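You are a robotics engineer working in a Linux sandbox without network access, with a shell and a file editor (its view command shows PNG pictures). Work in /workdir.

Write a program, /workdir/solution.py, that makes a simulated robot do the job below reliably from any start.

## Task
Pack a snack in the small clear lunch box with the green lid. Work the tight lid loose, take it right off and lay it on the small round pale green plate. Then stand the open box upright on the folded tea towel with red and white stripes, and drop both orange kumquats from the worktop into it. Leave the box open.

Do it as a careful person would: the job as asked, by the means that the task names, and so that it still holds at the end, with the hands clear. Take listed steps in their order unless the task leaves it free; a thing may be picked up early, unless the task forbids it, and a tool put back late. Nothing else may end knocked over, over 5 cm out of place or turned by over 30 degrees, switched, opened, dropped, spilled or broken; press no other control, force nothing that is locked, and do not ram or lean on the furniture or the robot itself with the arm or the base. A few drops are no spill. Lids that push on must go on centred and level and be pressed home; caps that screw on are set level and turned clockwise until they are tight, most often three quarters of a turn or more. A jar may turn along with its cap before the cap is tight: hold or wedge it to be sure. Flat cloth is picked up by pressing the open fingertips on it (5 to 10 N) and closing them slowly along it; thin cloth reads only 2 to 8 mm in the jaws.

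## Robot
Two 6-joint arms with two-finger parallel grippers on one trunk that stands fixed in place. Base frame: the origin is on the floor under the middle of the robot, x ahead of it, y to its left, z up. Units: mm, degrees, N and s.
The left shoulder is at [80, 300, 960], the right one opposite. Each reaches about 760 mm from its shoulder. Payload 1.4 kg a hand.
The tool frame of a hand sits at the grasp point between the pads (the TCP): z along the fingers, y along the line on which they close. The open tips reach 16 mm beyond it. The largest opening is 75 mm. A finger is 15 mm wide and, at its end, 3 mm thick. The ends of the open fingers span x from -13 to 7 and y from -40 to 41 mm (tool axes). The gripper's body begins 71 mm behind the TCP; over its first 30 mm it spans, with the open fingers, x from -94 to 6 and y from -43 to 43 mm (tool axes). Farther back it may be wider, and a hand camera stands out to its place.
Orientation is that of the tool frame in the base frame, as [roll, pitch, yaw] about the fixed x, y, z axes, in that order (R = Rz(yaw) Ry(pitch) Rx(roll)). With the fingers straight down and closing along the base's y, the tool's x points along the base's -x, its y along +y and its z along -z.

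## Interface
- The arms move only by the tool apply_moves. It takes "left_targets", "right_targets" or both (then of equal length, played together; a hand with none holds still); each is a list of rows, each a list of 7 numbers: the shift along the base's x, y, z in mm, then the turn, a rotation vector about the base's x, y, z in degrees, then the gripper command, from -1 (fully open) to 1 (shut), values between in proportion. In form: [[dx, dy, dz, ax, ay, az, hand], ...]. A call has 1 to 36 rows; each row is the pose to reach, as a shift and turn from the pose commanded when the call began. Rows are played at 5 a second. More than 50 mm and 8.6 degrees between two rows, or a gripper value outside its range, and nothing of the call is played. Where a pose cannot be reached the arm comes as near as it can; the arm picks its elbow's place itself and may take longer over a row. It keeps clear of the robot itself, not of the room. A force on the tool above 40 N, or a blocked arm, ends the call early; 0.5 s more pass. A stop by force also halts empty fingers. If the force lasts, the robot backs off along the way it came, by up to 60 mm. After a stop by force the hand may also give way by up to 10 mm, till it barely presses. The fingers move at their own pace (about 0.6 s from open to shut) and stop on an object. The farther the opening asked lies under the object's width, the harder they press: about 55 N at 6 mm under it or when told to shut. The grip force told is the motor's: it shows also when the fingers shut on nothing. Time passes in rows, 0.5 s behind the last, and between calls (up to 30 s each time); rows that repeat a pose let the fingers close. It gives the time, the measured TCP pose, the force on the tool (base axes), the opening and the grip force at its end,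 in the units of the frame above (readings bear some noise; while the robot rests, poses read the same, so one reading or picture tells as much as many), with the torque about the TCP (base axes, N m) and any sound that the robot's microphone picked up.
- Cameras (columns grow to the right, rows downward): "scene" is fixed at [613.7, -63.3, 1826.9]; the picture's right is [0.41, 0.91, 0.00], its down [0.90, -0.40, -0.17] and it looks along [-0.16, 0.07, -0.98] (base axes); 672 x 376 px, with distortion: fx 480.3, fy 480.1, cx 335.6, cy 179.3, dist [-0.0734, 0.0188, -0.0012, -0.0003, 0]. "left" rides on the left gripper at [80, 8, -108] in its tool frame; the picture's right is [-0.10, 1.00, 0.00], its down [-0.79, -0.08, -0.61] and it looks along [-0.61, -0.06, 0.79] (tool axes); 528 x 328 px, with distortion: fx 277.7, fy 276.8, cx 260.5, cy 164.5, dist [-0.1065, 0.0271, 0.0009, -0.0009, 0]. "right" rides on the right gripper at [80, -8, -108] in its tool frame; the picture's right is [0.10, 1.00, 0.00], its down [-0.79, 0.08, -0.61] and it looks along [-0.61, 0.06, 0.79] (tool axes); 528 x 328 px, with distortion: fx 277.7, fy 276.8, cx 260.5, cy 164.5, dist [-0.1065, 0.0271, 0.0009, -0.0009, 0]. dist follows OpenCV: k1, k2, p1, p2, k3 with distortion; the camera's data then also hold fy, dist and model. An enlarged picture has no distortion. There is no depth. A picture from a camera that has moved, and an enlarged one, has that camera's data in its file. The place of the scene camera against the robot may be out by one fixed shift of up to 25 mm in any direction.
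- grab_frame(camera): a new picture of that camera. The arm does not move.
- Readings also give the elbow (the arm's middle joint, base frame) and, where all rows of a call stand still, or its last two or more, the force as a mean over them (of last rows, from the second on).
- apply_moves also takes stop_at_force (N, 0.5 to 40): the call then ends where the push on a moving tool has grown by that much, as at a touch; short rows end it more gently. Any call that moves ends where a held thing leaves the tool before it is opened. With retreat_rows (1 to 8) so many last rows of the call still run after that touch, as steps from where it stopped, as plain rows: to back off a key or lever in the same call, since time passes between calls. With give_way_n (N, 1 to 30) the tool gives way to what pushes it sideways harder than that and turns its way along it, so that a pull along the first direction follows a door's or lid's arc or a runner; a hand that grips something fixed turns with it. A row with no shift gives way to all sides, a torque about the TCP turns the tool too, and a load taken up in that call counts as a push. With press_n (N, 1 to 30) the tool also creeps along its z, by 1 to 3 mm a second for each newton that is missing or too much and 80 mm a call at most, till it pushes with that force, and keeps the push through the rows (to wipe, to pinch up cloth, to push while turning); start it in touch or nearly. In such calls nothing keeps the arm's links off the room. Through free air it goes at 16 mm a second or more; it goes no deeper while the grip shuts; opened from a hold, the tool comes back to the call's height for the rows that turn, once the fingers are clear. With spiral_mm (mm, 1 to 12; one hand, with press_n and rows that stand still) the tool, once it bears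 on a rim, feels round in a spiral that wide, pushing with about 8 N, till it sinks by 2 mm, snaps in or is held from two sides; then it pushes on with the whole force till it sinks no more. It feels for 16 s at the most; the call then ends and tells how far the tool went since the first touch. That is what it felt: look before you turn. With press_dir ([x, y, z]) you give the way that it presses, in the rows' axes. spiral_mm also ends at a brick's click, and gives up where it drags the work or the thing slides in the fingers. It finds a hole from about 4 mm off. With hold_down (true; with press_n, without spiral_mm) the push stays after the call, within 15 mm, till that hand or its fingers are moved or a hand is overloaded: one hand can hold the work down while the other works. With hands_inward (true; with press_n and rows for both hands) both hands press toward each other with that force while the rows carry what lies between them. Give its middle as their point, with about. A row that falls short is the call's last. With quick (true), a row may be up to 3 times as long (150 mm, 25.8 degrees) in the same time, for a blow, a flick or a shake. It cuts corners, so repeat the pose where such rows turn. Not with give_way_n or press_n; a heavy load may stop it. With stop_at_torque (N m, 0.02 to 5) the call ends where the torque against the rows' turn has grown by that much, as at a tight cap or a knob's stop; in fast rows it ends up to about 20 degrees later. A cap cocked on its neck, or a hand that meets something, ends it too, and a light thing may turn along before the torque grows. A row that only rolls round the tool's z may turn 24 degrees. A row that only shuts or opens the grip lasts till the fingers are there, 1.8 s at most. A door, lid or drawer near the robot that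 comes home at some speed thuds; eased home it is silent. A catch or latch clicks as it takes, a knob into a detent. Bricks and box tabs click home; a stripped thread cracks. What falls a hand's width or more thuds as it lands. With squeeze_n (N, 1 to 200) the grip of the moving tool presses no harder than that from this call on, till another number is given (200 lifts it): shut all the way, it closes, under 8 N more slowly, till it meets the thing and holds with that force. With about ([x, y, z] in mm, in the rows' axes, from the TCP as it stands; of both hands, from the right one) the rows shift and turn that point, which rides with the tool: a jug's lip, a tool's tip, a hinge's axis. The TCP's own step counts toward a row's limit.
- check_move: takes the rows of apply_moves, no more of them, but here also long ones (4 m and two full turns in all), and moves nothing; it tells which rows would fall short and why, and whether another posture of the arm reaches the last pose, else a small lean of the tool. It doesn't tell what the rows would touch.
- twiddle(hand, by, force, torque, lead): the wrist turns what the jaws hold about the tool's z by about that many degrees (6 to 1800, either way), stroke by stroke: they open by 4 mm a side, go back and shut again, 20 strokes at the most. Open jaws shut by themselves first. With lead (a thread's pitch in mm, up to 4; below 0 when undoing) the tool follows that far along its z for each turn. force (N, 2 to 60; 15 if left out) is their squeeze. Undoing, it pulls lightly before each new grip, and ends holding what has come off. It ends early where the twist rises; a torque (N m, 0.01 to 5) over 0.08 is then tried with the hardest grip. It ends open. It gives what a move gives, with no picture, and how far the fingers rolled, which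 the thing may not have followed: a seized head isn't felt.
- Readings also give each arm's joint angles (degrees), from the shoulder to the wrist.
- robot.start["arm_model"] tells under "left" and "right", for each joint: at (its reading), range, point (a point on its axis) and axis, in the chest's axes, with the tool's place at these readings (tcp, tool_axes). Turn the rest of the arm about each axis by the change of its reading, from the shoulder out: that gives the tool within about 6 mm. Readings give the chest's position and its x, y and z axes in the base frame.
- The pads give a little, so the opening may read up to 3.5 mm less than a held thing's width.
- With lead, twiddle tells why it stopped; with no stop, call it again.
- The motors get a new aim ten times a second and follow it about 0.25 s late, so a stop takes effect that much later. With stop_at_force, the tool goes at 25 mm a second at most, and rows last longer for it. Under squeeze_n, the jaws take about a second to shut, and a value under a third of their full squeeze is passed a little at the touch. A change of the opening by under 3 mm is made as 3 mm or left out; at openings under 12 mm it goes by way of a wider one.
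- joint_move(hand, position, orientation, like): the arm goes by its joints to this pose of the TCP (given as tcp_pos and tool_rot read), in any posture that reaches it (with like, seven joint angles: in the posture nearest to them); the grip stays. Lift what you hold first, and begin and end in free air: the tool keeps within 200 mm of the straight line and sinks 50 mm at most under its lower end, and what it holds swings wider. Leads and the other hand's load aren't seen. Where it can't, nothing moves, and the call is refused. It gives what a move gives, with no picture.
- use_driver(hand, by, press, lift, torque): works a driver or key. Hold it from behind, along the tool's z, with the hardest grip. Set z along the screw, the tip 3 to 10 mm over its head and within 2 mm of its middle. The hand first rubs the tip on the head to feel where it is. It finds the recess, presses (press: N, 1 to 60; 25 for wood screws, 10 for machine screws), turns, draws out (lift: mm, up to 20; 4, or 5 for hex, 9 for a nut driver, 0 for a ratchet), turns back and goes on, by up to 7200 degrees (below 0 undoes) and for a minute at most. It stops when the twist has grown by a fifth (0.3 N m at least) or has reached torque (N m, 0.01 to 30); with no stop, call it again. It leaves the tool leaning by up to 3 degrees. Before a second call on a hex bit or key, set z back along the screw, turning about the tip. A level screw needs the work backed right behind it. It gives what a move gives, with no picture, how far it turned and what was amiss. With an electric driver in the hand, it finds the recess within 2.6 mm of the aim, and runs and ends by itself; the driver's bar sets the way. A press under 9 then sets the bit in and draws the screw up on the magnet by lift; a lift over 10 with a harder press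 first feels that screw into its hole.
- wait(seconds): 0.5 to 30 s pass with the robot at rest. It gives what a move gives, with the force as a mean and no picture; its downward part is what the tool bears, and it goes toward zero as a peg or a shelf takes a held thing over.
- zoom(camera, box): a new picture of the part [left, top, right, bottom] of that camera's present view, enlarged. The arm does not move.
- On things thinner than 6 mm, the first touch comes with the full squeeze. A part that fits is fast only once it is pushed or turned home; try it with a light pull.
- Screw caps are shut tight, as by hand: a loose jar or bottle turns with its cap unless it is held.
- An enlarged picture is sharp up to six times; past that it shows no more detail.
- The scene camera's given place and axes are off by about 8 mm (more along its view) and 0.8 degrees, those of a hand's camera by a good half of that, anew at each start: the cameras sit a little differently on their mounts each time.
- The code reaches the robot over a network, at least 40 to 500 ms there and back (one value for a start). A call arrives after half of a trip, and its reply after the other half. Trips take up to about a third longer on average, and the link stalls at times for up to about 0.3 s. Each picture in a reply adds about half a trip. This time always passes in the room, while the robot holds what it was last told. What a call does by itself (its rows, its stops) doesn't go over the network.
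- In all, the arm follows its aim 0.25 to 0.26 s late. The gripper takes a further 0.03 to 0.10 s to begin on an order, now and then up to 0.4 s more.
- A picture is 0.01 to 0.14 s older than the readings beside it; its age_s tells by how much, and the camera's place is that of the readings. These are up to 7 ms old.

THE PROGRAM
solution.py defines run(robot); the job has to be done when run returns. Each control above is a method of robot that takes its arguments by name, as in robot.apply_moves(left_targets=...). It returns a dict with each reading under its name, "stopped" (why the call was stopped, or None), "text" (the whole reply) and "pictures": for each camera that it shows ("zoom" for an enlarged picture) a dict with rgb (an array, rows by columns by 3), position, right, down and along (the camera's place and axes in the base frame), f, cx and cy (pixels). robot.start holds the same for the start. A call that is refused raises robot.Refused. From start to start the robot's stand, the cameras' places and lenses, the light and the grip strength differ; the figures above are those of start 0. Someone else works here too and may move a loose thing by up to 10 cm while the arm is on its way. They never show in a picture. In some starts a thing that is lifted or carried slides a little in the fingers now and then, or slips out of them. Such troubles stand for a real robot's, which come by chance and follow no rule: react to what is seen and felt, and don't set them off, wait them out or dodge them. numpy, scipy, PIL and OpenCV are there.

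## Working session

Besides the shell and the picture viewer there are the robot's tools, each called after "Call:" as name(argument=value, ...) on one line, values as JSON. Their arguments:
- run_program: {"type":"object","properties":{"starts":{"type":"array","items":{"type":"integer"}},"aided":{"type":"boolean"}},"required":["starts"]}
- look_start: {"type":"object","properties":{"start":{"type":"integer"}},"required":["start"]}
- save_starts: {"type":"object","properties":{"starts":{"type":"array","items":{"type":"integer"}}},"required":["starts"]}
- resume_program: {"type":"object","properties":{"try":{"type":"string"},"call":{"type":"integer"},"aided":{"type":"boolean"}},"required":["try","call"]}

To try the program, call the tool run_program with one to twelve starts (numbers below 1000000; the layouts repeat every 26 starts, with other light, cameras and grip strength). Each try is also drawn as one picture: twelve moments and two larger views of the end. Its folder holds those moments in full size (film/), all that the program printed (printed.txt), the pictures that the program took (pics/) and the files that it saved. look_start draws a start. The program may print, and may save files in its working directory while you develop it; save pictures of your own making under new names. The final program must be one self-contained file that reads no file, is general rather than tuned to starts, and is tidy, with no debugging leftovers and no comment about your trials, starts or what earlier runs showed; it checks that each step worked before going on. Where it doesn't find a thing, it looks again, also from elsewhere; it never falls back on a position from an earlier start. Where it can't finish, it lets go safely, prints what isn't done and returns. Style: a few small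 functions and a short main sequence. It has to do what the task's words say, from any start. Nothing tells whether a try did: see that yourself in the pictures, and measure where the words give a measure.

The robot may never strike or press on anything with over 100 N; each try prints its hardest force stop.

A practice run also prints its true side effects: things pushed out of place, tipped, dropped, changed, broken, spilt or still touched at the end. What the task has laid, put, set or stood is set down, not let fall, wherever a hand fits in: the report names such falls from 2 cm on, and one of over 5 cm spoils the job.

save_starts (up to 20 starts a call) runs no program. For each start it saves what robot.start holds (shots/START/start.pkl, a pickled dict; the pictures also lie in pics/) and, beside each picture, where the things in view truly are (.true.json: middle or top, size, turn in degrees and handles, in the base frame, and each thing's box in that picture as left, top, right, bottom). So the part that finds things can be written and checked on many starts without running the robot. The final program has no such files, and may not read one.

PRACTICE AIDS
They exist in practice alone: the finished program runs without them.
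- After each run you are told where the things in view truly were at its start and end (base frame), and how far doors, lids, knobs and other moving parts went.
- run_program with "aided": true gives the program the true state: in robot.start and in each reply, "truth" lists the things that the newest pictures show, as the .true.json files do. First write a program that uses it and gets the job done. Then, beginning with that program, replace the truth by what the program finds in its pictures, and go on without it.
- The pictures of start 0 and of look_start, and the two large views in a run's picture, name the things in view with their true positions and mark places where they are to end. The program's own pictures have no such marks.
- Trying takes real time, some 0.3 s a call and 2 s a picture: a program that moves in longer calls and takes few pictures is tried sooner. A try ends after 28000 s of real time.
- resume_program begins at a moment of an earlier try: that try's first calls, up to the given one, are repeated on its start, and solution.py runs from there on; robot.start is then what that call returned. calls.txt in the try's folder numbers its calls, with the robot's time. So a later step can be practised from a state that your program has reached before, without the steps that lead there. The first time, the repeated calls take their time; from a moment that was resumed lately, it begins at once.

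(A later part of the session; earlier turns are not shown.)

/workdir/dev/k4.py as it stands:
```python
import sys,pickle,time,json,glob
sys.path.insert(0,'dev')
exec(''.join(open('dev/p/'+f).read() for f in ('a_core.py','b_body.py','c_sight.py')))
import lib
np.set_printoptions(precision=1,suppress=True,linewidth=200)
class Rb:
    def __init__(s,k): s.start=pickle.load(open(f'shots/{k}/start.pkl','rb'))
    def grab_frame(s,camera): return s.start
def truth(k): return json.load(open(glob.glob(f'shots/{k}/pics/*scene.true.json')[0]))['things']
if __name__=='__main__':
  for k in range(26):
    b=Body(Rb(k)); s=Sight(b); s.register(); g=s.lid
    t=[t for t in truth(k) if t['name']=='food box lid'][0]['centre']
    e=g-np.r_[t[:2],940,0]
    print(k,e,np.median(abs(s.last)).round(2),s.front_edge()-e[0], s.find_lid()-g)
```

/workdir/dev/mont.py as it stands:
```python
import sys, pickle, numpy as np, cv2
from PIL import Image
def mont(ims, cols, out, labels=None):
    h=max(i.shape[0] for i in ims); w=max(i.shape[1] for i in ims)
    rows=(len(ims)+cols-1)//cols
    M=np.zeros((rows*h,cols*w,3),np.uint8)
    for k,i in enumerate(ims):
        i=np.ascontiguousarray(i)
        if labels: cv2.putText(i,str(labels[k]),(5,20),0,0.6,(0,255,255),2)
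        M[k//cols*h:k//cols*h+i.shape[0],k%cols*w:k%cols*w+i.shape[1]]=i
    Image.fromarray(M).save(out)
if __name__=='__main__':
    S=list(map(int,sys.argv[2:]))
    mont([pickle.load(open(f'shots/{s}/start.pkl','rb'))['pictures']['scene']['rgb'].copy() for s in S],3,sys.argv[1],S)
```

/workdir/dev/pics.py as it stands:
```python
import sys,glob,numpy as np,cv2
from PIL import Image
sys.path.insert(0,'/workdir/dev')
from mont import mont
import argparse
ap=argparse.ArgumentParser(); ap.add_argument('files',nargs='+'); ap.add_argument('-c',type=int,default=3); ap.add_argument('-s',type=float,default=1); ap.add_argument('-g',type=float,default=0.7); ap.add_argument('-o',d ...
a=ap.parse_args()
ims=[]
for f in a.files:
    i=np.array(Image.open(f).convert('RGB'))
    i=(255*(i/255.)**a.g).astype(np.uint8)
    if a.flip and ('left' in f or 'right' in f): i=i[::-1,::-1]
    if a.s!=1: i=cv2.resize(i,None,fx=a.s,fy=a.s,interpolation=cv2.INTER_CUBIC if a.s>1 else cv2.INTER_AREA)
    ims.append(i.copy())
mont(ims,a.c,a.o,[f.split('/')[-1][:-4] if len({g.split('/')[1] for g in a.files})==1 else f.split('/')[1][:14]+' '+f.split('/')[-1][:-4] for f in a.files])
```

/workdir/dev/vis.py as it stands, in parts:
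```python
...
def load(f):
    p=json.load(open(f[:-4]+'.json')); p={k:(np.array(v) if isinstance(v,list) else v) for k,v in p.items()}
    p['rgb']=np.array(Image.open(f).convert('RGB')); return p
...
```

Call:
run_program(starts=[1,2,3,4,5,6], aided=true)

```text
start 1: the program ran to its end; ended at 124 s after 92 calls; force stops 0; side effects: none; picture: runs/024_start1/film.png
truly, at the start (base frame, mm): food box middle [620.0, -30.0, 903.0], turned -90.0 degrees; folded tea towel middle [660.0, 170.0, 878.0], turned -90.0 degrees; kumquat middle [530.0, 70.0, 883.0], turned -90.0 degrees; kumquat middle [529.0, 150.0, 883.0], turned -90.0 degrees; small plate middle [600.0, -230.0, 880.0], turned -90.0 degrees; food box lid middle [620.0, -30.0, 938.0], turned -90.0 degrees; peninsula top drawer middle [737.0, 218.0, 708.0], slid to 0.0 (shut 0.0, open 450.0); rice bowl middle [822.0, -250.0, 897.0], turned -90.0 degrees; peninsula cupboard door middle [539.0, -366.0, 479.0], turned to 0.0 degrees (shut 0.0, open 88.0); tumbler middle [835.0, 280.0, 925.0], turned -90.0 degrees
truly, at the end (base frame, mm): food box middle [666.0, 174.0, 920.0], turned -87.0 degrees; folded tea towel middle [660.0, 170.0, 878.0], turned -90.0 degrees; kumquat middle [530.0, 70.0, 883.0], turned -90.0 degrees; kumquat middle [529.0, 150.0, 883.0], turned -90.0 degrees; food box lid middle [603.0, -231.0, 892.0], turned -91.0 degrees; small plate middle [600.0, -230.0, 880.0], turned -90.0 degrees; peninsula top drawer middle [737.0, 218.0, 708.0], slid to 0.0 (shut 0.0, open 450.0); tumbler middle [835.0, 280.0, 925.0], turned -90.0 degrees; lotus seeds jar middle [960.0, 30.0, 918.0], turned -90.0 degrees; lotus seeds jar lid middle [960.0, 30.0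, 963.0], turned -90.0 degrees; rice bowl middle [822.0, -250.0, 897.0], turned -90.0 degrees
truly, parts that move: peninsula top drawer slides from 0 (shut) to 450 (open) mm: 0 at the start, 0 to 0 on the way, 0 at the end; peninsula cupboard door turns from 0 (shut) to 88 (open) degrees: 0 at the start, 0 to 0 on the way, 0 at the end; peninsula middle drawer slides from 0 (shut) to 450 (open) mm: 0 at the start, 0 to 0 on the way, 0 at the end
   !! 32 ['heard: pop'] None 51.9 loosen_lid:579<_run_code:88
!! EXC Failed('the kumquat was lost from sight') ['pack_kumquats:710', 'pack_kumquat:694', 'home_in:532', 'seen_near:525']

start 2: the program ran to its end; ended at 144 s after 98 calls; force stops 0; side effects: none; picture: runs/024_start2/film.png
truly, at the start (base frame, mm): food box middle [620.0, -80.0, 903.0], turned -90.0 degrees; folded tea towel middle [660.0, 120.0, 878.0], turned -90.0 degrees; kumquat middle [530.0, 20.0, 883.0], turned -90.0 degrees; kumquat middle [529.0, 100.0, 883.0], turned -90.0 degrees; small plate middle [600.0, -280.0, 880.0], turned -90.0 degrees; food box lid middle [620.0, -80.0, 938.0], turned -90.0 degrees; peninsula top drawer middle [737.0, 168.0, 708.0], slid to 0.0 (shut 0.0, open 450.0); rice bowl middle [822.0, -300.0, 897.0], turned -90.0 degrees; tumbler middle [835.0, 230.0, 925.0], turned -90.0 degrees; peninsula cupboard door middle [539.0, -416.0, 479.0], turned to 0.0 degrees (shut 0.0, open 88.0); tumbler middle [845.0, 350.0, 925.0], turned -90.0 degrees
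truly, at the end (base frame, mm): food box middle [642.0, -102.0, 903.0], turned -108.0 degrees; folded tea towel middle [660.0, 120.0, 878.0], turned -90.0 degrees; kumquat middle [532.0, 19.0, 883.0], turned -91.0 degrees; kumquat middle [529.0, 100.0, 883.0], turned -90.0 degrees; food box lid middle [603.0, -278.0, 892.0], turned -91.0 degrees; small plate middle [600.0, -280.0, 880.0], turned -90.0 degrees
truly, parts that move: peninsula top drawer slides from 0 (shut) to 450 (open) mm: 0 at the start, 0 to 0 on the way, 0 at the end; peninsula cupboard door turns from 0 (shut) to 88 (open) degrees: 0 at the start, 0 to 0 on the way, 0 at the end; peninsula middle drawer slides from 0 (shut) to 450 (open) mm: 0 at the start, 0 to 0 on the way, 0 at the end
   !! 52 ['heard: pop'] None 75.3 loosen_lid:579<_run_code:88
!! EXC Failed('the box was not found') ['stand_box:664', 'search:515']

start 3: the program ran to its end; ended at 178 s after 117 calls; force stops 0; side effects: table kumquat broken; table kumquat broken; picture: runs/024_start3/film.png
truly, at the start (base frame, mm): food box middle [620.0, -130.0, 903.0], turned -90.0 degrees; folded tea towel middle [660.0, 70.0, 878.0], turned -90.0 degrees; kumquat middle [530.0, -30.0, 883.0], turned -90.0 degrees; kumquat middle [529.0, 50.0, 883.0], turned -90.0 degrees; small plate middle [600.0, -330.0, 880.0], turned -90.0 degrees; food box lid middle [620.0, -130.0, 938.0], turned -90.0 degrees; rice bowl middle [822.0, -350.0, 897.0], turned -90.0 degrees; peninsula top drawer middle [737.0, 118.0, 708.0], slid to 0.0 (shut 0.0, open 450.0)
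truly, at the end (base frame, mm): food box middle [657.0, 70.0, 920.0], turned -90.0 degrees; folded tea towel middle [660.0, 70.0, 878.0], turned -90.0 degrees; kumquat middle [689.0, 63.0, 902.0], turned -54.0 degrees; kumquat middle [679.0, 40.0, 901.0], turned 33.0 degrees; food box lid middle [602.0, -329.0, 892.0], turned -91.0 degrees; small plate middle [601.0, -330.0, 880.0], turned -90.0 degrees
truly, parts that move: peninsula top drawer slides from 0 (shut) to 450 (open) mm: 0 at the start, 0 to 0 on the way, 0 at the end; peninsula middle drawer slides from 0 (shut) to 450 (open) mm: 0 at the start, 0 to 0 on the way, 0 at the end
   !! 40 ['heard: pop'] None 62.8 loosen_lid:579<_run_code:88

start 4: the program ran to its end; ended at 122 s after 61 calls; force stops 0; side effects: none; picture: runs/024_start4/film.png
truly, at the start (base frame, mm): food box middle [620.0, -30.0, 903.0], turned -90.0 degrees; folded tea towel middle [660.0, 170.0, 878.0], turned -90.0 degrees; kumquat middle [530.0, 70.0, 883.0], turned -90.0 degrees; kumquat middle [529.0, 150.0, 883.0], turned -90.0 degrees; small plate middle [600.0, -230.0, 880.0], turned -90.0 degrees; food box lid middle [620.0, -30.0, 938.0], turned -90.0 degrees; peninsula top drawer middle [737.0, 218.0, 708.0], slid to 0.0 (shut 0.0, open 450.0); rice bowl middle [822.0, -250.0, 897.0], turned -90.0 degrees; peninsula cupboard door middle [539.0, -366.0, 479.0], turned to 0.0 degrees (shut 0.0, open 88.0); tumbler middle [835.0, 280.0, 925.0], turned -90.0 degrees
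truly, at the end (base frame, mm): food box middle [620.0, -30.0, 903.0], turned -90.0 degrees; folded tea towel middle [660.0, 170.0, 878.0], turned -90.0 degrees; kumquat middle [530.0, 70.0, 883.0], turned -90.0 degrees; kumquat middle [529.0, 150.0, 883.0], turned -90.0 degrees; small plate middle [600.0, -230.0, 880.0], turned -90.0 degrees; food box lid middle [620.0, -30.0, 938.0], turned -90.0 degrees
truly, parts that move: peninsula top drawer slides from 0 (shut) to 450 (open) mm: 0 at the start, 0 to 0 on the way, 0 at the end; peninsula cupboard door turns from 0 (shut) to 88 (open) degrees: 0 at the start, 0 to 0 on the way, 0 at the end
!! EXC Failed('the box with the green lid was not seen well enough') ['calibrate:502']

start 5: the program ran to its end; ended at 123 s after 73 calls; force stops 0; side effects: none; picture: runs/024_start5/film.png
truly, at the start (base frame, mm): food box middle [620.0, -80.0, 903.0], turned -90.0 degrees; folded tea towel middle [660.0, 120.0, 878.0], turned -90.0 degrees; kumquat middle [530.0, 20.0, 883.0], turned -90.0 degrees; kumquat middle [529.0, 100.0, 883.0], turned -90.0 degrees; small plate middle [600.0, -280.0, 880.0], turned -90.0 degrees; food box lid middle [620.0, -80.0, 938.0], turned -90.0 degrees; peninsula top drawer middle [737.0, 168.0, 708.0], slid to 0.0 (shut 0.0, open 450.0); rice bowl middle [822.0, -300.0, 897.0], turned -90.0 degrees; peninsula cupboard door middle [539.0, -416.0, 479.0], turned to 0.0 degrees (shut 0.0, open 88.0); tumbler middle [835.0, 230.0, 925.0], turned -90.0 degrees
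truly, at the end (base frame, mm): food box middle [631.0, -82.0, 903.0], turned -90.0 degrees; folded tea towel middle [660.0, 120.0, 878.0], turned -90.0 degrees; kumquat middle [530.0, 20.0, 883.0], turned -90.0 degrees; kumquat middle [529.0, 100.0, 883.0], turned -90.0 degrees; food box lid middle [599.0, -280.0, 892.0], turned -89.0 degrees; small plate middle [600.0, -280.0, 880.0], turned -90.0 degrees; tumbler middle [835.0, 230.0, 925.0], turned -90.0 degrees; peninsula top drawer middle [737.0, 168.0, 708.0], slid to 0.0 (shut 0.0, open 450.0); lotus seeds jar lid middle [960.0, -20.0, 963.0], turned -90.0 degrees; lotus seeds jar middle [960.0, -20.0, 918.0], turned -90.0 degrees; rice bowl middle [822.0, -300.0, 897.0], turned -90.0 degrees; tumbler middle [845.0, 350.0, 925.0], turned -90.0 degrees
truly, parts that move: peninsula top drawer slides from 0 (shut) to 450 (open) mm: 0 at the start, 0 to 0 on the way, 0 at the end; peninsula cupboard door turns from 0 (shut) to 88 (open) degrees: 0 at the start, 0 to 0 on the way, 0 at the end
   !! 34 ['heard: pop'] None 63.0 loosen_lid:579<_run_code:88
!! EXC Failed('the box was lost from sight') ['stand_box:669', 'home_in:532', 'seen_near:525']

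start 6: the program ran to its end; ended at 174 s after 96 calls; force stops 0; side effects: none; picture: runs/024_start6/film.png
truly, at the start (base frame, mm): food box middle [620.0, -130.0, 903.0], turned -90.0 degrees; folded tea towel middle [660.0, 70.0, 878.0], turned -90.0 degrees; kumquat middle [530.0, -30.0, 883.0], turned -90.0 degrees; kumquat middle [529.0, 50.0, 883.0], turned -90.0 degrees; small plate middle [600.0, -330.0, 880.0], turned -90.0 degrees; food box lid middle [620.0, -130.0, 938.0], turned -90.0 degrees; peninsula top drawer middle [737.0, 118.0, 708.0], slid to 0.0 (shut 0.0, open 450.0); rice bowl middle [822.0, -350.0, 897.0], turned -90.0 degrees; tumbler middle [845.0, 300.0, 925.0], turned -90.0 degrees
truly, at the end (base frame, mm): food box middle [592.0, -117.0, 903.0], turned -107.0 degrees; folded tea towel middle [660.0, 70.0, 878.0], turned -90.0 degrees; kumquat middle [530.0, -30.0, 883.0], turned -90.0 degrees; kumquat middle [529.0, 50.0, 883.0], turned -90.0 degrees; food box lid middle [600.0, -331.0, 892.0], turned -92.0 degrees; small plate middle [600.0, -330.0, 880.0], turned -90.0 degrees; tumbler middle [835.0, 180.0, 925.0], turned -90.0 degrees; peninsula top drawer middle [737.0, 118.0, 708.0], slid to 0.0 (shut 0.0, open 450.0); lotus seeds jar lid middle [960.0, -70.0, 963.0], turned -90.0 degrees; lotus seeds jar middle [960.0, -70.0, 918.0], turned -90.0 degrees; rice bowl middle [822.0, -350.0, 897.0], turned -90.0 degrees; tumbler middle [845.0, 300.0, 925.0], turned -90.0 degrees
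truly, parts that move: peninsula top drawer slides from 0 (shut) to 450 (open) mm: 0 at the start, 0 to 0 on the way, 0 at the end; peninsula cupboard door turns from 0 (shut) to 88 (open) degrees: 0 at the start, 0 to 0 on the way, 0 at the end
   !! 57 ['heard: pop'] None 106.9 loosen_lid:579<_run_code:88
!! EXC Failed('the box was lost from sight') ['stand_box:669', 'home_in:532', 'seen_near:525']
```

```bash
cd /workdir; echo "--- 3"; sed -n '/CK stood/,$p' runs/024_start3/log.txt | cut -c1-140; echo "--- 2"; sed -n '1,/CK loose/p' runs/024_start2/log.txt | cut -c1-160; echo '--- 4'; cat runs/024_start4/log.txt | cut -c1-140
```

```text
--- 3
CK stood call 89
90   see box scene [663.8  84.  950.6   0.5] [0.98, 1.03]
91   see kumquat scene [538.5 -18.5 893.6  89.1] [536.6  61.7 893.6 -16.5] [1.0, 1.0]
92 134s home_in:531<pack_kumquat:694 l [540.3  61.7 917.9] w54.2 F[-2  1  0]
93   see kumquat left [537.   60.3 893.6  74. ] [539.5 -23.6 893.6  58.9] [1.0, 0.87]
94 136s pack_kumquat:696<pack_kumquats:710 l [538.5  60.4 873.6] w54.2 F[0 1 2]
95 137s pack_kumquat:696<pack_kumquats:710 l [541.   58.4 874.5] w54.2 F[-4  2 -1]
96 140s grip:596<pack_kumquat:697 l [542.2  58.8 874.9] w26.8 F[-3  1  0]
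      T kum1 [526, 52, 991] y-1 t1
97 142s pack_kumquat:698<pack_kumquats:710 l [539.4  61.1 983.5] w26.8 F[ 0  1 -2]
      T kum1 [683, 66, 1001] y15 t20
98 144s pack_kumquat:700<pack_kumquats:710 l [697.2  83.7 995.7] w26.8 F[-3  2 -1]
      T kum1 [684, 68, 922] y15 t19
99 146s pack_kumquat:701<pack_kumquats:710 l [698.3  85.3 917.5] w26.8 F[ 8 -4 -1]
      T kum1 [680, 42, 901] y121 t124
100 148s pack_kumquat:702<pack_kumquats:710 l [697.5  84.5 919. ] w45.3 F[ 5 -3 -1]
101 149s pack_kumquat:703<pack_kumquats:710 l [697.7  82.9 994.3] w45.3 F[-3  1 -1]
103   see kumquat scene [538.4 -18.5 893.6  90.9] [683.8  56.6 893.6  30.1] [0.72, 0.57]
104 157s home_in:531<pack_kumquat:694 l [546.7 -22.8 920.9] w54.3 F[-8  6 -2]
105 158s home_in:531<pack_kumquat:694 l [539.8 -19.3 914.8] w54.3 F[ 4 -2  0]
106 159s home_in:531<pack_kumquat:694 l [540.4 -18.9 918.3] w54.3 F[ 3 -2  0]
107   see kumquat left [540.1 -20.6 893.6  61.5] [1.0, 0.98]
108 161s pack_kumquat:696<pack_kumquats:710 l [541.8 -21.2 875.6] w54.3 F[-1  2  1]
      T kum0 [531, -28, 883] y0 t1
109 164s grip:596<pack_kumquat:697 l [542.4 -19.7 872.4] w25.0 F[-1  1  1]
      T kum0 [532, -31, 999] y0 t1
110 166s pack_kumquat:698<pack_kumquats:710 l [542.6 -22.6 987.9] w25.0 F[-7  6 -5]
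      T kum0 [687, 70, 1001] y19 t21
111 168s pack_kumquat:700<pack_kumquats:710 l [699.5  85.9 991.7] w24.9 F[ 2 -1  2]
      T kum0 [685, 71, 936] y18 t21
112 170s pack_kumquat:701<pack_kumquats:710 l [696.7  83.3 928.1] w24.9 F[ 8 -4  0]
      T kum0 [689, 63, 902] y36 t32
      T kum1 [679, 40, 901] y123 t124
113 172s pack_kumquat:702<pack_kumquats:710 l [696.3  84.8 926. ] w44.7 F[1 0 0]
114 174s pack_kumquat:703<pack_kumquats:710 l [696.9  83.8 998.8] w44.7 F[-8  4 -2]
116   see kumquat scene [0.18, 0.81]
117   see box scene [663.5  83.8 950.6   0.2] [0.77, 1.03]
--- 2
21   see lid scene [614.3 -77.3 937.7   0.5] [1.0, 1.01]
CK cal call 21
[614.4 -77.4 937.7   0.7] 501.9226773550607
22   see lid scene [614.3 -77.4 937.7   0.5] [1.0, 1.0]
23 44s stand_off:553<home_in:531 l [566.4  26.4 976. ] w0.0 F[0 1 2] | r [ 570.4 -184.9  976.9] w0.0 F[4 0 1]
24   see lid scene [614.3 -77.4 937.7   0.5] [1.0, 1.01]
25   refine left True [613.  -77.1 937.3   0.4]
26   refine right True [613.9 -76.6 937.6   0.7]
27 45s stand_off:553<loosen_lid:574 l [591.6  11.6 921.2] w0.0 F[-4  2  2] | r [ 589.6 -164.4  914.2] w0.0 F[-3 -1  2]
28 46s stand_off:553<loosen_lid:574 l [591.4   8.2 922.3] w0.0 F[-3  0  1] | r [ 592.3 -162.   917.9] w0.0 F[ 0  0 -2]
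29 47s stand_off:553<loosen_lid:574 l [591.2   9.  923.2] w0.0 F[ 1 -1 -1] | r [ 592.7 -162.8  921.5] w0.0 F[ 4  0 -2]
30   see lid scene [614.4 -79.2 937.6   0.4] [1.0, 1.0]
31 49s squeeze:563<loosen_lid:577 l [590.5   0.4 923.3] w0.0 F[-3  4  1] | r [ 588.3 -149.   921.3] w0.0 F[ 0 -2  2]
      T food box [625, -82, 903] y-4 t0
      T food box lid [625, -82, 938] y-4 t0
32 50s squeeze:563<loosen_lid:578 l [590.8  -2.9 922.6] w0.0 F[-1  9  1] | r [ 586.3 -144.6  922. ] w0.0 F[-1 -9  1]
      T food box [627, -82, 906] y-6 t3
      T food box lid [629, -82, 941] y-6 t3
33 52s loosen_lid:579<_run_code:88 r [ 587.2 -143.9  923.6] w21.4 F[-1 -9  1]
      T food box [629, -82, 911] y-6 t8
      T food box lid [634, -82, 946] y-6 t8
34 54s loosen_lid:580<_run_code:88 r [ 587.  -143.9  922.8] w0.0 F[ 0 -9  1]
      T food box [623, -83, 903] y-8 t0
      T food box lid [623, -83, 938] y-8 t0
35 55s stand_off:553<loosen_lid:581 l [592.6   9.7 930.2] w0.0 F[ 3 -2 -5] | r [ 580.8 -153.9  923.5] w0.0 F[-2  1  0]
36   see lid scene [617.9 -82.7 937.6  -7.2] [1.0, 1.01]
37 57s stand_off:553<loosen_lid:574 l [606.1   5.7 920.6] w0.0 F[-4  0  1] | r [ 584.  -164.6  922.6] w0.0 F[ 4  0 -3]
38   see lid scene [617.8 -82.7 937.6  -7.3] [1.0, 1.01]
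      T food box [627, -88, 903] y-8 t0
      T food box lid [627, -88, 938] y-8 t0
39 58s squeeze:563<loosen_lid:577 l [603.9  -4.6 925.1] w0.0 F[-4  4  1] | r [ 582.1 -151.4  922.9] w0.0 F[-5 -3  3]
      T food box [632, -89, 903] y-12 t0
      T food box lid [632, -89, 938] y-12 t0
40 60s squeeze:563<loosen_lid:578 l [604.   -9.2 926.7] w0.0 F[ 0 12  1] | r [ 582.1 -146.4  923.8] w0.0 F[ -3 -11   0]
      T food box [634, -89, 908] y-14 t4
      T food box lid [636, -90, 943] y-14 t4
41 62s loosen_lid:579<_run_code:88 r [ 581.8 -144.7  924.9] w22.1 F[ -2 -11   1]
      T food box [635, -89, 910] y-13 t6
      T food box lid [638, -89, 945] y-13 t6
42 63s loosen_lid:580<_run_code:88 r [ 580.4 -143.9  921.4] w0.0 F[ -2 -11   0]
      T food box [634, -91, 903] y-13 t0
      T food box lid [634, -91, 938] y-13 t0
43 65s stand_off:553<loosen_lid:581 l [606.8   7.8 918. ] w0.0 F[ 2 -2  0] | r [ 586.7 -167.5  920.6] w0.0 F[ 2  0 -2]
44   see lid scene [628.6 -90.  937.6 -12.5] [1.0, 1.01]
45 66s stand_off:553<loosen_lid:574 l [628.4  -1.5 928.6] w0.0 F[-6  1  2] | r [ 586.4 -169.6  917.2] w0.0 F[ 3  0 -2]
46 67s stand_off:553<loosen_lid:574 l [624.2  -2.4 916.5] w0.0 F[-1  1  2] | r [ 588.1 -168.5  923.4] w0.0 F[ 0 -1 -1]
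47 68s stand_off:553<loosen_lid:574 l [625.6  -0.7 918.5] w0.0 F[ 5 -1 -2] | r [ 588.2 -169.5  923.4] w0.0 F[ 1  0 -2]
48 69s stand_off:553<loosen_lid:574 l [625.3  -1.1 923.7] w0.0 F[-2  0 -3] | r [ 588.  -168.   921.4] w0.0 F[-2 -1  1]
49   see lid scene [628.6 -90.1 937.6 -12.5] [1.0, 1.01]
      T food box [637, -95, 903] y-14 t0
      T food box lid [637, -95, 938] y-14 t0
50 70s squeeze:563<loosen_lid:577 l [623.6 -12.  926.1] w0.0 F[-4  4  1] | r [ 586.5 -154.9  920.6] w0.0 F[-4 -3  2]
      T food box [641, -98, 903] y-17 t0
      T food box lid [641, -98, 938] y-17 t0
51 73s squeeze:563<loosen_lid:578 l [620.3 -18.9 926.7] w0.0 F[ 5 12  2] | r [ 585.9 -149.4  922.4] w0.0 F[ -4 -14   0]
   !! 52 ['heard: pop'] None 75.3 loosen_lid:579<_run_code:88
      T food box [640, -96, 903] y-18 t0
      T food box lid [641, -97, 943] y-18 t3
52 75s loosen_lid:579<_run_code:88 r [ 587.  -148.4  928.5] w21.8 F[ -5 -14   0]
      T food box lid [641, -96, 940] y-18 t0
53 76s loosen_lid:580<_run_code:88 r [ 585.1 -147.4  919. ] w0.0 F[ -5 -12   1]
      T food box [638, -100, 903] y-17 t0
      T food box lid [638, -100, 939] y-17 t0
54 78s stand_off:553<loosen_lid:581 l [623.9   1.  920.9] w0.0 F[ 4 -2 -2] | r [ 586.3 -172.1  921.6] w0.0 F[ 4  0 -3]
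55   see lid scene [632.9 -99.  937.6 -16.6] [1.0, 1.01]
56 80s stand_off:553<loosen_lid:584 l [608.9  17.8 978.4] w0.0 F[ 5 -2 -1] | r [ 559.7 -185.   977.8] w0.0 F[2 0 0]
CK loose call 56
--- 4
4   refine left False [655.8 -14.9 963.9   0.6]
6   refine left False [655.8 -14.9 963.9   0.6]
21   see lid scene [615.7 -26.8 935.9  -0.4] [1.0, 1.01]
24   refine left False [655.8 -14.9 963.5   0.6]
26   refine left False [655.8 -14.9 963.5   0.6]
41   see lid scene [617.1 -24.4 934.3  -0.3] [1.0, 1.01]
44   refine left False [662.6 -13.  964.6   0.6]
46   refine left False [662.6 -13.  964.6   0.6]
61   see lid scene [621.3 -22.2 933.8  -0.4] [1.0, 1.01]
!! EXC Failed('the box with the green lid was not seen well enough') ['calibrate:502']
```

```bash
cd /workdir && echo "--- 6"; sed -n '1,/CK loose/p' runs/024_start6/log.txt | cut -c1-160; for k in 1 2 5 6; do echo "--- $k"; tail -9 runs/024_start$k/log.txt | cut -c1-140; done
```

```text
--- 6
21   see lid scene [ 627.8 -119.3  937.5    0.6] [1.0, 1.01]
CK cal call 21
[ 627.9 -119.3  937.5    0.8] 479.2517752431953
22   see lid scene [ 627.9 -119.3  937.5    0.7] [1.0, 1.01]
23 54s stand_off:553<home_in:531 l [583.9 -16.2 977.3] w0.0 F[-3  2  0] | r [ 583.4 -221.9  973.5] w0.0 F[0 0 2]
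24   see lid scene [ 627.9 -119.3  937.5    0.6] [1.0, 1.0]
25   refine left True [ 627.1 -119.1  937.2    0.9]
26   refine right True [ 627.  -118.6  937.5    0.8]
27 58s stand_off:553<loosen_lid:574 l [603.4 -32.5 923.2] w0.0 F[-3  2  3] | r [ 603.5 -203.3  920.5] w0.0 F[-2  0  2]
28 59s stand_off:553<loosen_lid:574 l [604.  -32.8 921.7] w0.0 F[-3  2  2] | r [ 607.1 -205.   922.2] w0.0 F[-3  2  2]
29   see lid scene [ 627.6 -120.5  937.5    0.6] [1.0, 1.0]
      T food box [620, -128, 903] y0 t0
      T food box lid [620, -128, 938] y0 t0
30 61s squeeze:563<loosen_lid:577 l [597.5 -48.3 920.8] w0.0 F[-4  4  1] | r [ 602.6 -191.5  920.3] w0.0 F[ 2 -2  0]
      T food box [618, -128, 903] y0 t0
      T food box lid [618, -128, 938] y0 t0
31 63s squeeze:563<loosen_lid:578 l [597.8 -52.3 923.7] w0.0 F[-2  9  1] | r [ 601.3 -190.1  920.4] w0.0 F[ 1 -8 -2]
      T food box [618, -127, 905] y0 t2
      T food box lid [618, -128, 940] y0 t2
32 66s loosen_lid:579<_run_code:88 r [ 601.5 -189.6  920.6] w21.2 F[ 1 -8 -1]
      T food box [619, -127, 909] y1 t7
      T food box lid [624, -127, 944] y1 t7
33 67s loosen_lid:580<_run_code:88 r [ 601.2 -189.4  920.6] w0.0 F[ 1 -8 -1]
      T food box [617, -132, 903] y4 t0
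      T food box lid [617, -132, 938] y4 t0
34 69s stand_off:553<loosen_lid:581 l [589.2 -45.  916.3] w0.0 F[ 4 -2 -3] | r [ 606.8 -208.3  920.4] w0.0 F[-2  1  0]
35   see lid scene [ 624.4 -122.2  937.5    4.1] [1.0, 1.01]
36 71s stand_off:553<loosen_lid:574 l [595.7 -39.2 923.4] w0.0 F[ 5 -2 -2] | r [ 607.5 -209.3  920.1] w0.0 F[-1  1  0]
37   see lid scene [ 624.4 -122.3  937.5    4.1] [1.0, 1.01]
38 74s squeeze:563<loosen_lid:577 l [593. -54. 927.] w0.0 F[-3  4  1] | r [ 604.8 -197.3  919.3] w0.0 F[ 2 -4  0]
39 76s squeeze:563<loosen_lid:578 l [591.7 -58.4 929.9] w0.0 F[-6 14  2] | r [ 601.7 -193.2  919.3] w0.0 F[  2 -11  -2]
40 78s loosen_lid:579<_run_code:88 r [ 602.6 -194.2  920.7] w22.0 F[ 1 -9  0]
      T food box [619, -132, 908] y0 t3
      T food box lid [620, -134, 943] y0 t3
41 80s loosen_lid:580<_run_code:88 r [ 598.1 -193.2  911.3] w0.0 F[  1 -11   0]
      T food box [614, -127, 903] y-4 t0
      T food box lid [614, -127, 938] y-4 t0
42 82s stand_off:553<loosen_lid:581 l [596.2 -33.2 921.1] w0.0 F[ 3 -3 -4] | r [ 591.7 -195.2  929.2] w0.0 F[-1  0  1]
43   see lid scene [ 621.8 -117.9  937.5   -3.5] [1.0, 1.01]
44 85s stand_off:553<loosen_lid:574 l [602.5 -30.3 918.4] w0.0 F[-5  2  1] | r [ 593.9 -204.3  915.9] w0.0 F[ 4 -2  0]
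45 86s stand_off:553<loosen_lid:574 l [603.9 -31.6 921.4] w0.0 F[ 2 -2 -3] | r [ 593.3 -201.3  919.8] w0.0 F[ 2 -1 -2]
46   see lid scene [ 621.8 -117.9  937.5   -3.5] [1.0, 1.01]
      T food box [616, -127, 904] y-5 t1
      T food box lid [616, -127, 939] y-5 t1
47 88s squeeze:563<loosen_lid:577 l [602.9 -45.2 929.3] w0.0 F[-4  3  2] | r [ 592.  -188.8  922.2] w0.0 F[-3 -1  1]
      T food box [618, -126, 910] y-6 t6
      T food box lid [618, -130, 945] y-6 t6
48 91s squeeze:563<loosen_lid:578 l [603.  -53.5 944. ] w0.0 F[ 0 13  1] | r [ 591.2 -184.5  922.2] w0.0 F[ -3 -12   0]
      T food box [620, -126, 912] y-7 t7
      T food box lid [619, -130, 947] y-7 t7
49 94s loosen_lid:579<_run_code:88 r [ 587.4 -182.4  911.7] w22.2 F[  0 -13   0]
50 95s loosen_lid:580<_run_code:88 r [ 590.3 -183.5  920.8] w0.0 F[ -1 -13   0]
      T food box [601, -126, 903] y-6 t0
      T food box lid [601, -126, 939] y-6 t0
51 97s stand_off:553<loosen_lid:581 l [588.6 -44.7 927.5] w0.0 F[ 3 -1 -1] | r [ 576.6 -187.5  921.1] w0.0 F[ 3 -2 -3]
52   see lid scene [ 608.4 -116.8  937.5   -5.2] [1.0, 1.01]
53 99s stand_off:553<loosen_lid:574 l [594.  -29.8 922.8] w0.0 F[ 4 -2 -2] | r [ 577.5 -200.5  920.5] w0.0 F[ 6 -1 -3]
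54   see lid scene [ 607.9 -116.6  937.5   -5.3] [1.0, 1.01]
55 102s squeeze:563<loosen_lid:577 l [592.  -44.4 926.8] w0.0 F[-3  4  0] | r [ 576.6 -188.   925. ] w0.0 F[ 2 -3  0]
      T food box [603, -126, 905] y-7 t1
      T food box lid [603, -127, 940] y-7 t1
56 104s squeeze:563<loosen_lid:578 l [589.3 -51.3 931.8] w0.0 F[-1 17  0] | r [ 574.8 -182.4  925.4] w0.0 F[ -3 -17   0]
   !! 57 ['heard: pop'] None 106.9 loosen_lid:579<_run_code:88
      T food box [604, -125, 907] y-8 t3
      T food box lid [605, -126, 947] y-7 t1
57 107s loosen_lid:579<_run_code:88 r [ 576.4 -181.5  930.8] w21.5 F[ -2 -16   0]
      T food box [605, -124, 909] y-8 t5
      T food box lid [605, -127, 945] y-9 t5
58 108s loosen_lid:580<_run_code:88 r [ 573.9 -180.6  920.3] w0.0 F[ -2 -16   0]
      T food box [590, -116, 903] y-17 t0
      T food box lid [590, -116, 939] y-16 t0
59 111s stand_off:553<loosen_lid:581 l [592.5 -28.5 924.8] w0.0 F[ 5 -3 -1] | r [ 551.6 -170.6  926.4] w0.0 F[ 0  1 -3]
60   see lid scene [ 597.8 -106.9  937.5  -15.8] [1.0, 1.01]
      T food box lid [587, -118, 938] y-13 t0
61 113s stand_off:553<loosen_lid:584 l [572.6 -12.7 978.5] w0.0 F[ 4 -2 -1] | r [ 555.2 -218.4  978.5] w0.0 F[ 4 -1 -2]
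CK loose call 61
--- 1
85   see box scene [650.  172.4 948.1  -6. ] [0.51, 0.95]
86   see kumquat scene [519.3 149.4 891.1  25.4] [519.4  69.9 891.1 -50.8] [0.9, 0.73]
87 123s home_in:531<pack_kumquat:694 l [525.5 148.7 917.8] w56.4 F[-4  2 -1]
88   see kumquat left [0, 0]
89   see kumquat scene [519.4  69.7 891.1 -58.8] [0.87, 0.72]
90 124s home_in:531<pack_kumquat:694 l [522.1  68.9 916.9] w56.4 F[-2  2 -1]
91   see kumquat left [0, 0]
92   see kumquat scene [0, 0]
!! EXC Failed('the kumquat was lost from sight') ['pack_kumquats:710', 'pack_kumquat:694', 'home_in:532', 'seen_near:525']
--- 2
87 124s search:511<stand_box:664 l [ 492.3    2.3 1126.2] w0.0 F[-2  4 -2]
88   see box left [0, 0]
90 130s search:511<stand_box:664 l [ 495.4  252.2 1123.3] w0.0 F[-3  1 -2]
91   see box left [0, 0]
93 136s search:511<stand_box:664 r [ 493.9    0.3 1126.8] w25.2 F[-4 -4 -2]
94   see box right [0, 0]
96 142s search:511<stand_box:664 r [ 496.4 -249.7 1124.2] w25.2 F[-2 -1 -2]
97   see box right [0, 0]
!! EXC Failed('the box was not found') ['stand_box:664', 'search:515']
--- 5
66   see box scene [624.8 -93.7 932.9  -1. ] [0.95, 0.98]
67   see tea towel scene [655.8 109.4 883.9  88.6] [0.92, 1.0]
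68 118s home_in:531<stand_box:669 l [642.6 -25.4 962.6] w36.9 F[-3  2  0]
69 119s home_in:531<stand_box:669 l [642.3 -25.7 958.6] w36.9 F[-3  1  0]
70 120s home_in:531<stand_box:669 l [636.  -20.5 946.5] w36.9 F[-4  4  1]
71 121s home_in:531<stand_box:669 l [636.5 -20.8 948.7] w36.9 F[-4  2  1]
72 123s home_in:531<stand_box:669 l [636.  -20.4 948.1] w36.9 F[-1  2  1]
73   see box scene [0.22, 0.07]
!! EXC Failed('the box was lost from sight') ['stand_box:669', 'home_in:532', 'seen_near:525']
--- 6
90   see lid scene [ 607.9 -321.9  891.6   -1. ] [1.0, 1.01]
CK laid call 90
91   see box scene [ 599.  -107.7  933.6  -16.5] [1.0, 1.04]
92   see tea towel scene [663.4  81.4 884.6 -89.9] [0.95, 0.99]
93 170s home_in:531<stand_box:669 l [632.1 -45.9 966.6] w37.0 F[-2  2  0]
94 172s home_in:531<stand_box:669 l [628.6 -43.  957.3] w37.0 F[-4  2 -1]
95 173s home_in:531<stand_box:669 l [631.9 -43.8 960.4] w37.0 F[-4  2 -1]
96   see box scene [0.44, 0.7]
!! EXC Failed('the box was lost from sight') ['stand_box:669', 'home_in:532', 'seen_near:525']
```

```bash
cd /workdir && python3 dev/pics.py -c 3 -g 0.8 -s 0.85 $(ls runs/024_start4/pics/*left.png | head -4 | tail -4) $(ls runs/024_start1/pics/*left.png | tail -2 | head -1) $(ls runs/024_start2/pics/*scene.png | tail -1) $(ls runs/024_start2/pics/*right.png | tail -2 | head -1) $(ls runs/024_start5/pics/*scene.png | tail -1) $(ls runs/024_start6/pics/*scene.png | tail -1); ls runs/024_start4/pics | head
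```

```text
000_left.json
000_left.png
000_right.json
000_right.png
000_scene.json
000_scene.png
002_scene.json
002_scene.png
004_left.json
004_left.png
```

View /workdir/dev/v.png

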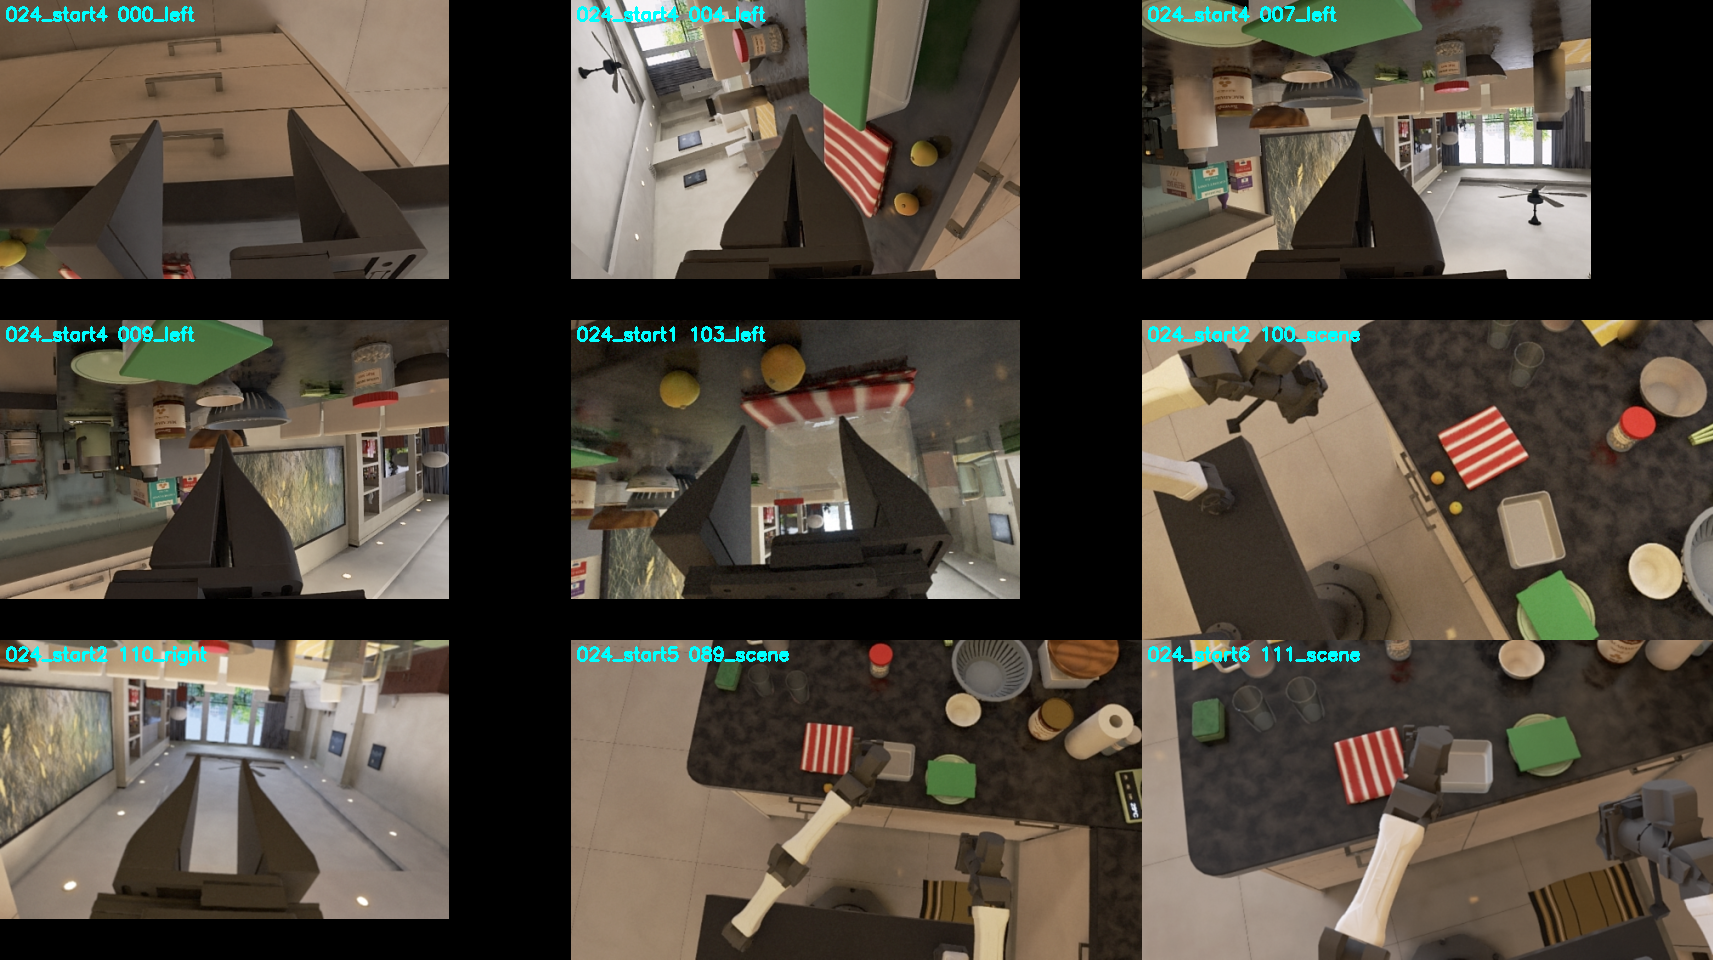

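```bash
cd /workdir && cat > dev/k13.py <<'EOF'
import sys; sys.path.insert(0,'dev')
from k4 import *
from PIL import Image
def L(f): return cv2.GaussianBlur(np.array(Image.open(f).convert('RGB')),(0,0),1)
a=L('runs/024_start1/pics/103_left.png')
for u,v in ((250,55),(250,40),(250,72),(128,80),(128,66),(128,95),(190,70)): print('kum',a[v,u])
a=L('runs/024_start2/pics/100_scene.png')
print([tuple(a[250,u].tolist()) for u in range(415,505,5)])
print([tuple(a[v,460].tolist()) for v in range(195,300,6)])
import glob
for k in (1,2,3,5,6):
    ck=pickle.load(open(f'runs/024_start{k}/ck_cal.pkl','rb')); print(k,ck['sight']['state'])
EOF
python3 dev/k13.py; sed -n '/CK loose/,/CK laid/p' runs/024_start6/log.txt | cut -c1-130
```

```text
kum [101  62  20]
kum [87 51 11]
kum [110  74  26]
kum [97 75 20]
kum [59 46 10]
kum [131  96  28]
kum [42 38 30]
[(37, 29, 21), (42, 33, 25), (105, 90, 74), (154, 131, 101), (158, 136, 111), (160, 138, 113), (159, 137, 112), (160, 139, 114), (162, 140, 115), (162, 139, 114), (161, 138, 113), (162, 140, 114), (164, 143, 113), (139, 115, 80), (128, 104, 75), (141, 120, 96), (38, 30, 24), (33, 26, 23)]
[(33, 27, 22), (39, 32, 24), (94, 77, 56), (163, 140, 112), (162, 139, 113), (162, 140, 113), (161, 138, 112), (161, 139, 114), (160, 137, 112), (162, 140, 114), (160, 139, 113), (161, 139, 115), (161, 138, 113), (163, 141, 115), (161, 139, 115), (167, 149, 126), (38, 29, 22), (34, 27, 20)]
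1 [  0.1  -0.3   1.7   0.   -1.5  -2.4  -0.3   0.4   0.6   1.9  -0.5   2.4  -3.7  -1.4  -9.8   0.2  -0.9   0.1   5.2   4.   -3.7  -0.1   0.2  -0.  -21.8  -4.2   0.2  -0.    0.   -0.   -0.1   0.   -0.
  -0.   -0.1   0.1 610.  -31.8 936.1  -0.4]
2 [  0.4   0.7  -0.4   3.1   3.3  -2.3   1.7  -1.    1.4  -1.2   2.5  -1.9   6.6  -8.4   2.7  -0.2  -0.4   0.2   7.9  -1.8  -8.6  -0.1  -0.4  -0.   -7.1  21.4 -22.    0.    0.    0.7  -0.1  -0.   -0.
  -0.   -0.1   0.2 614.4 -77.4 937.7   0.7]
3 [  -1.2    0.3    0.3   -0.1    0.5   -0.7    1.4   -1.6    1.7   -5.5   -0.2    1.2    2.7   -3.2   -1.9   -0.    -0.3    0.1    5.9    2.8  -10.     0.2    0.    -0.     6.2   14.5  -11.9   -0.
   -0.     0.9   -0.1   -0.    -0.    -0.    -0.1    0.1  631.4 -115.8  937.6    1.3]
5 [  1.7  -0.9   1.8  -2.2   1.5   1.5  -0.9   0.8  -0.1   2.8   0.4  -1.8   9.9  -4.7  -9.1   0.2   0.1   0.1   3.8  -0.4  -2.2   0.3  -0.2  -0.  -15.9  -5.3   4.1   0.   -0.   -0.7  -0.2   0.    0.
   0.   -0.1   0.  613.8 -90.  937.3  -1.1]
6 [  -0.6    0.6    0.    -0.3    0.9    0.5    1.    -1.     1.    -2.8   -0.1    1.    -2.9   -0.1    3.     0.    -0.7   -0.    13.2    1.1  -13.8   -0.6   -0.6   -0.    12.7    5.2   -8.3   -0.
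   -0.     1.1   -0.2    0.     0.     0.    -0.1    0.2  627.9 -119.3  937.5    0.8]
CK loose call 61
63   see plate scene [ 607.7 -321.5  887.5  -25.2] [0.72, 0.85]
64   see lid scene [ 594.5 -108.   937.5  -12. ] [1.0, 1.01]
65 124s home_in:531<take_lid:603 r [470.9 -83.6 992.1] w24.0 F[ 0 -2  1]
66   see lid scene [ 594.5 -108.   937.5  -12.1] [1.0, 1.01]
67   refine right True [ 595.  -107.9  937.6  -13. ]
68 127s take_lid:607<lay_lid:633 r [532.6 -93.6 937.6] w24.0 F[-3 -1  3]
69 128s take_lid:607<lay_lid:633 r [529.9 -94.  934.6] w24.0 F[0 1 1]
70 129s take_lid:607<lay_lid:633 r [529.4 -93.5 934.6] w24.0 F[-1 -3  1]
71 131s take_lid:608<lay_lid:633 r [547.4 -97.  935.4] w24.0 F[-2 -2  1]
      T food box lid [589, -117, 940] y-13 t1
72 133s grip:596<take_lid:609 r [549.3 -94.6 940.2] w3.0 F[ 0 -1  0]
      T food box lid [588, -119, 947] y-13 t1
73 135s take_lid:611<lay_lid:633 r [547.5 -97.8 947.5] w3.0 F[ 2  1 -3]
      T food box lid [567, -114, 951] y-13 t1
74 136s take_lid:611<lay_lid:633 r [525.3 -90.2 950.9] w3.0 F[ 3  3 -2]
      T food box lid [564, -115, 939] y-13 t2
75 138s take_lid:611<lay_lid:633 r [522.6 -91.8 937.6] w3.0 F[0 0 3]
76 140s take_lid:612<lay_lid:633 r [522.2 -92.7 937.2] w20.5 F[0 0 1]
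77   see lid scene [ 569.7 -106.   937.6  -12.8] [0.96, 1.01]
78 142s take_lid:614<lay_lid:633 r [533.3 -94.9 934.6] w20.5 F[-2 -2  1]
79 144s grip:596<take_lid:615 r [534.5 -94.9 938. ] w3.0 F[-1  0  0]
      T food box lid [558, -118, 964] y-14 t1
80 146s take_lid:616<lay_lid:633 r [526.3 -96.2 964.1] w3.0 F[ 2  2 -3]
81   see lid scene [ 563.4 -108.6  966.   -13.2] [0.94, 1.01]
82   see plate scene [ 607.  -321.2  887.6  -53.8] [1.0, 1.01]
      T food box lid [601, -336, 956] y-1 t1
83 150s lay_lid:635<_run_code:88 r [ 569.8 -321.8  955.6] w3.0 F[ 2  1 -3]
      T food box lid [600, -333, 921] y-1 t10
84 152s lay_lid:636<_run_code:88 r [ 569.5 -317.9  926.8] w3.0 F[-1  0 -2]
      T food box lid [600, -332, 901] y-1 t10
85 153s lay_lid:637<_run_code:88 r [ 570.7 -316.3  907.3] w3.0 F[-2  0  2]
      T food box lid [601, -331, 898] y-1 t6
86 155s lay_lid:638<_run_code:88 r [ 571.  -314.8  906.5] w16.2 F[-1 -1  2]
      T food box lid [600, -331, 892] y-2 t0
87 158s lay_lid:639<_run_code:88 r [ 561.5 -315.8  896.9] w25.2 F[-1  0 -3]
88 159s lay_lid:640<_run_code:88 r [ 526.2 -314.8  913.1] w25.2 F[ 4  0 -2]
90   see lid scene [ 607.9 -321.9  891.6   -1. ] [1.0, 1.01]
CK laid call 90
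```

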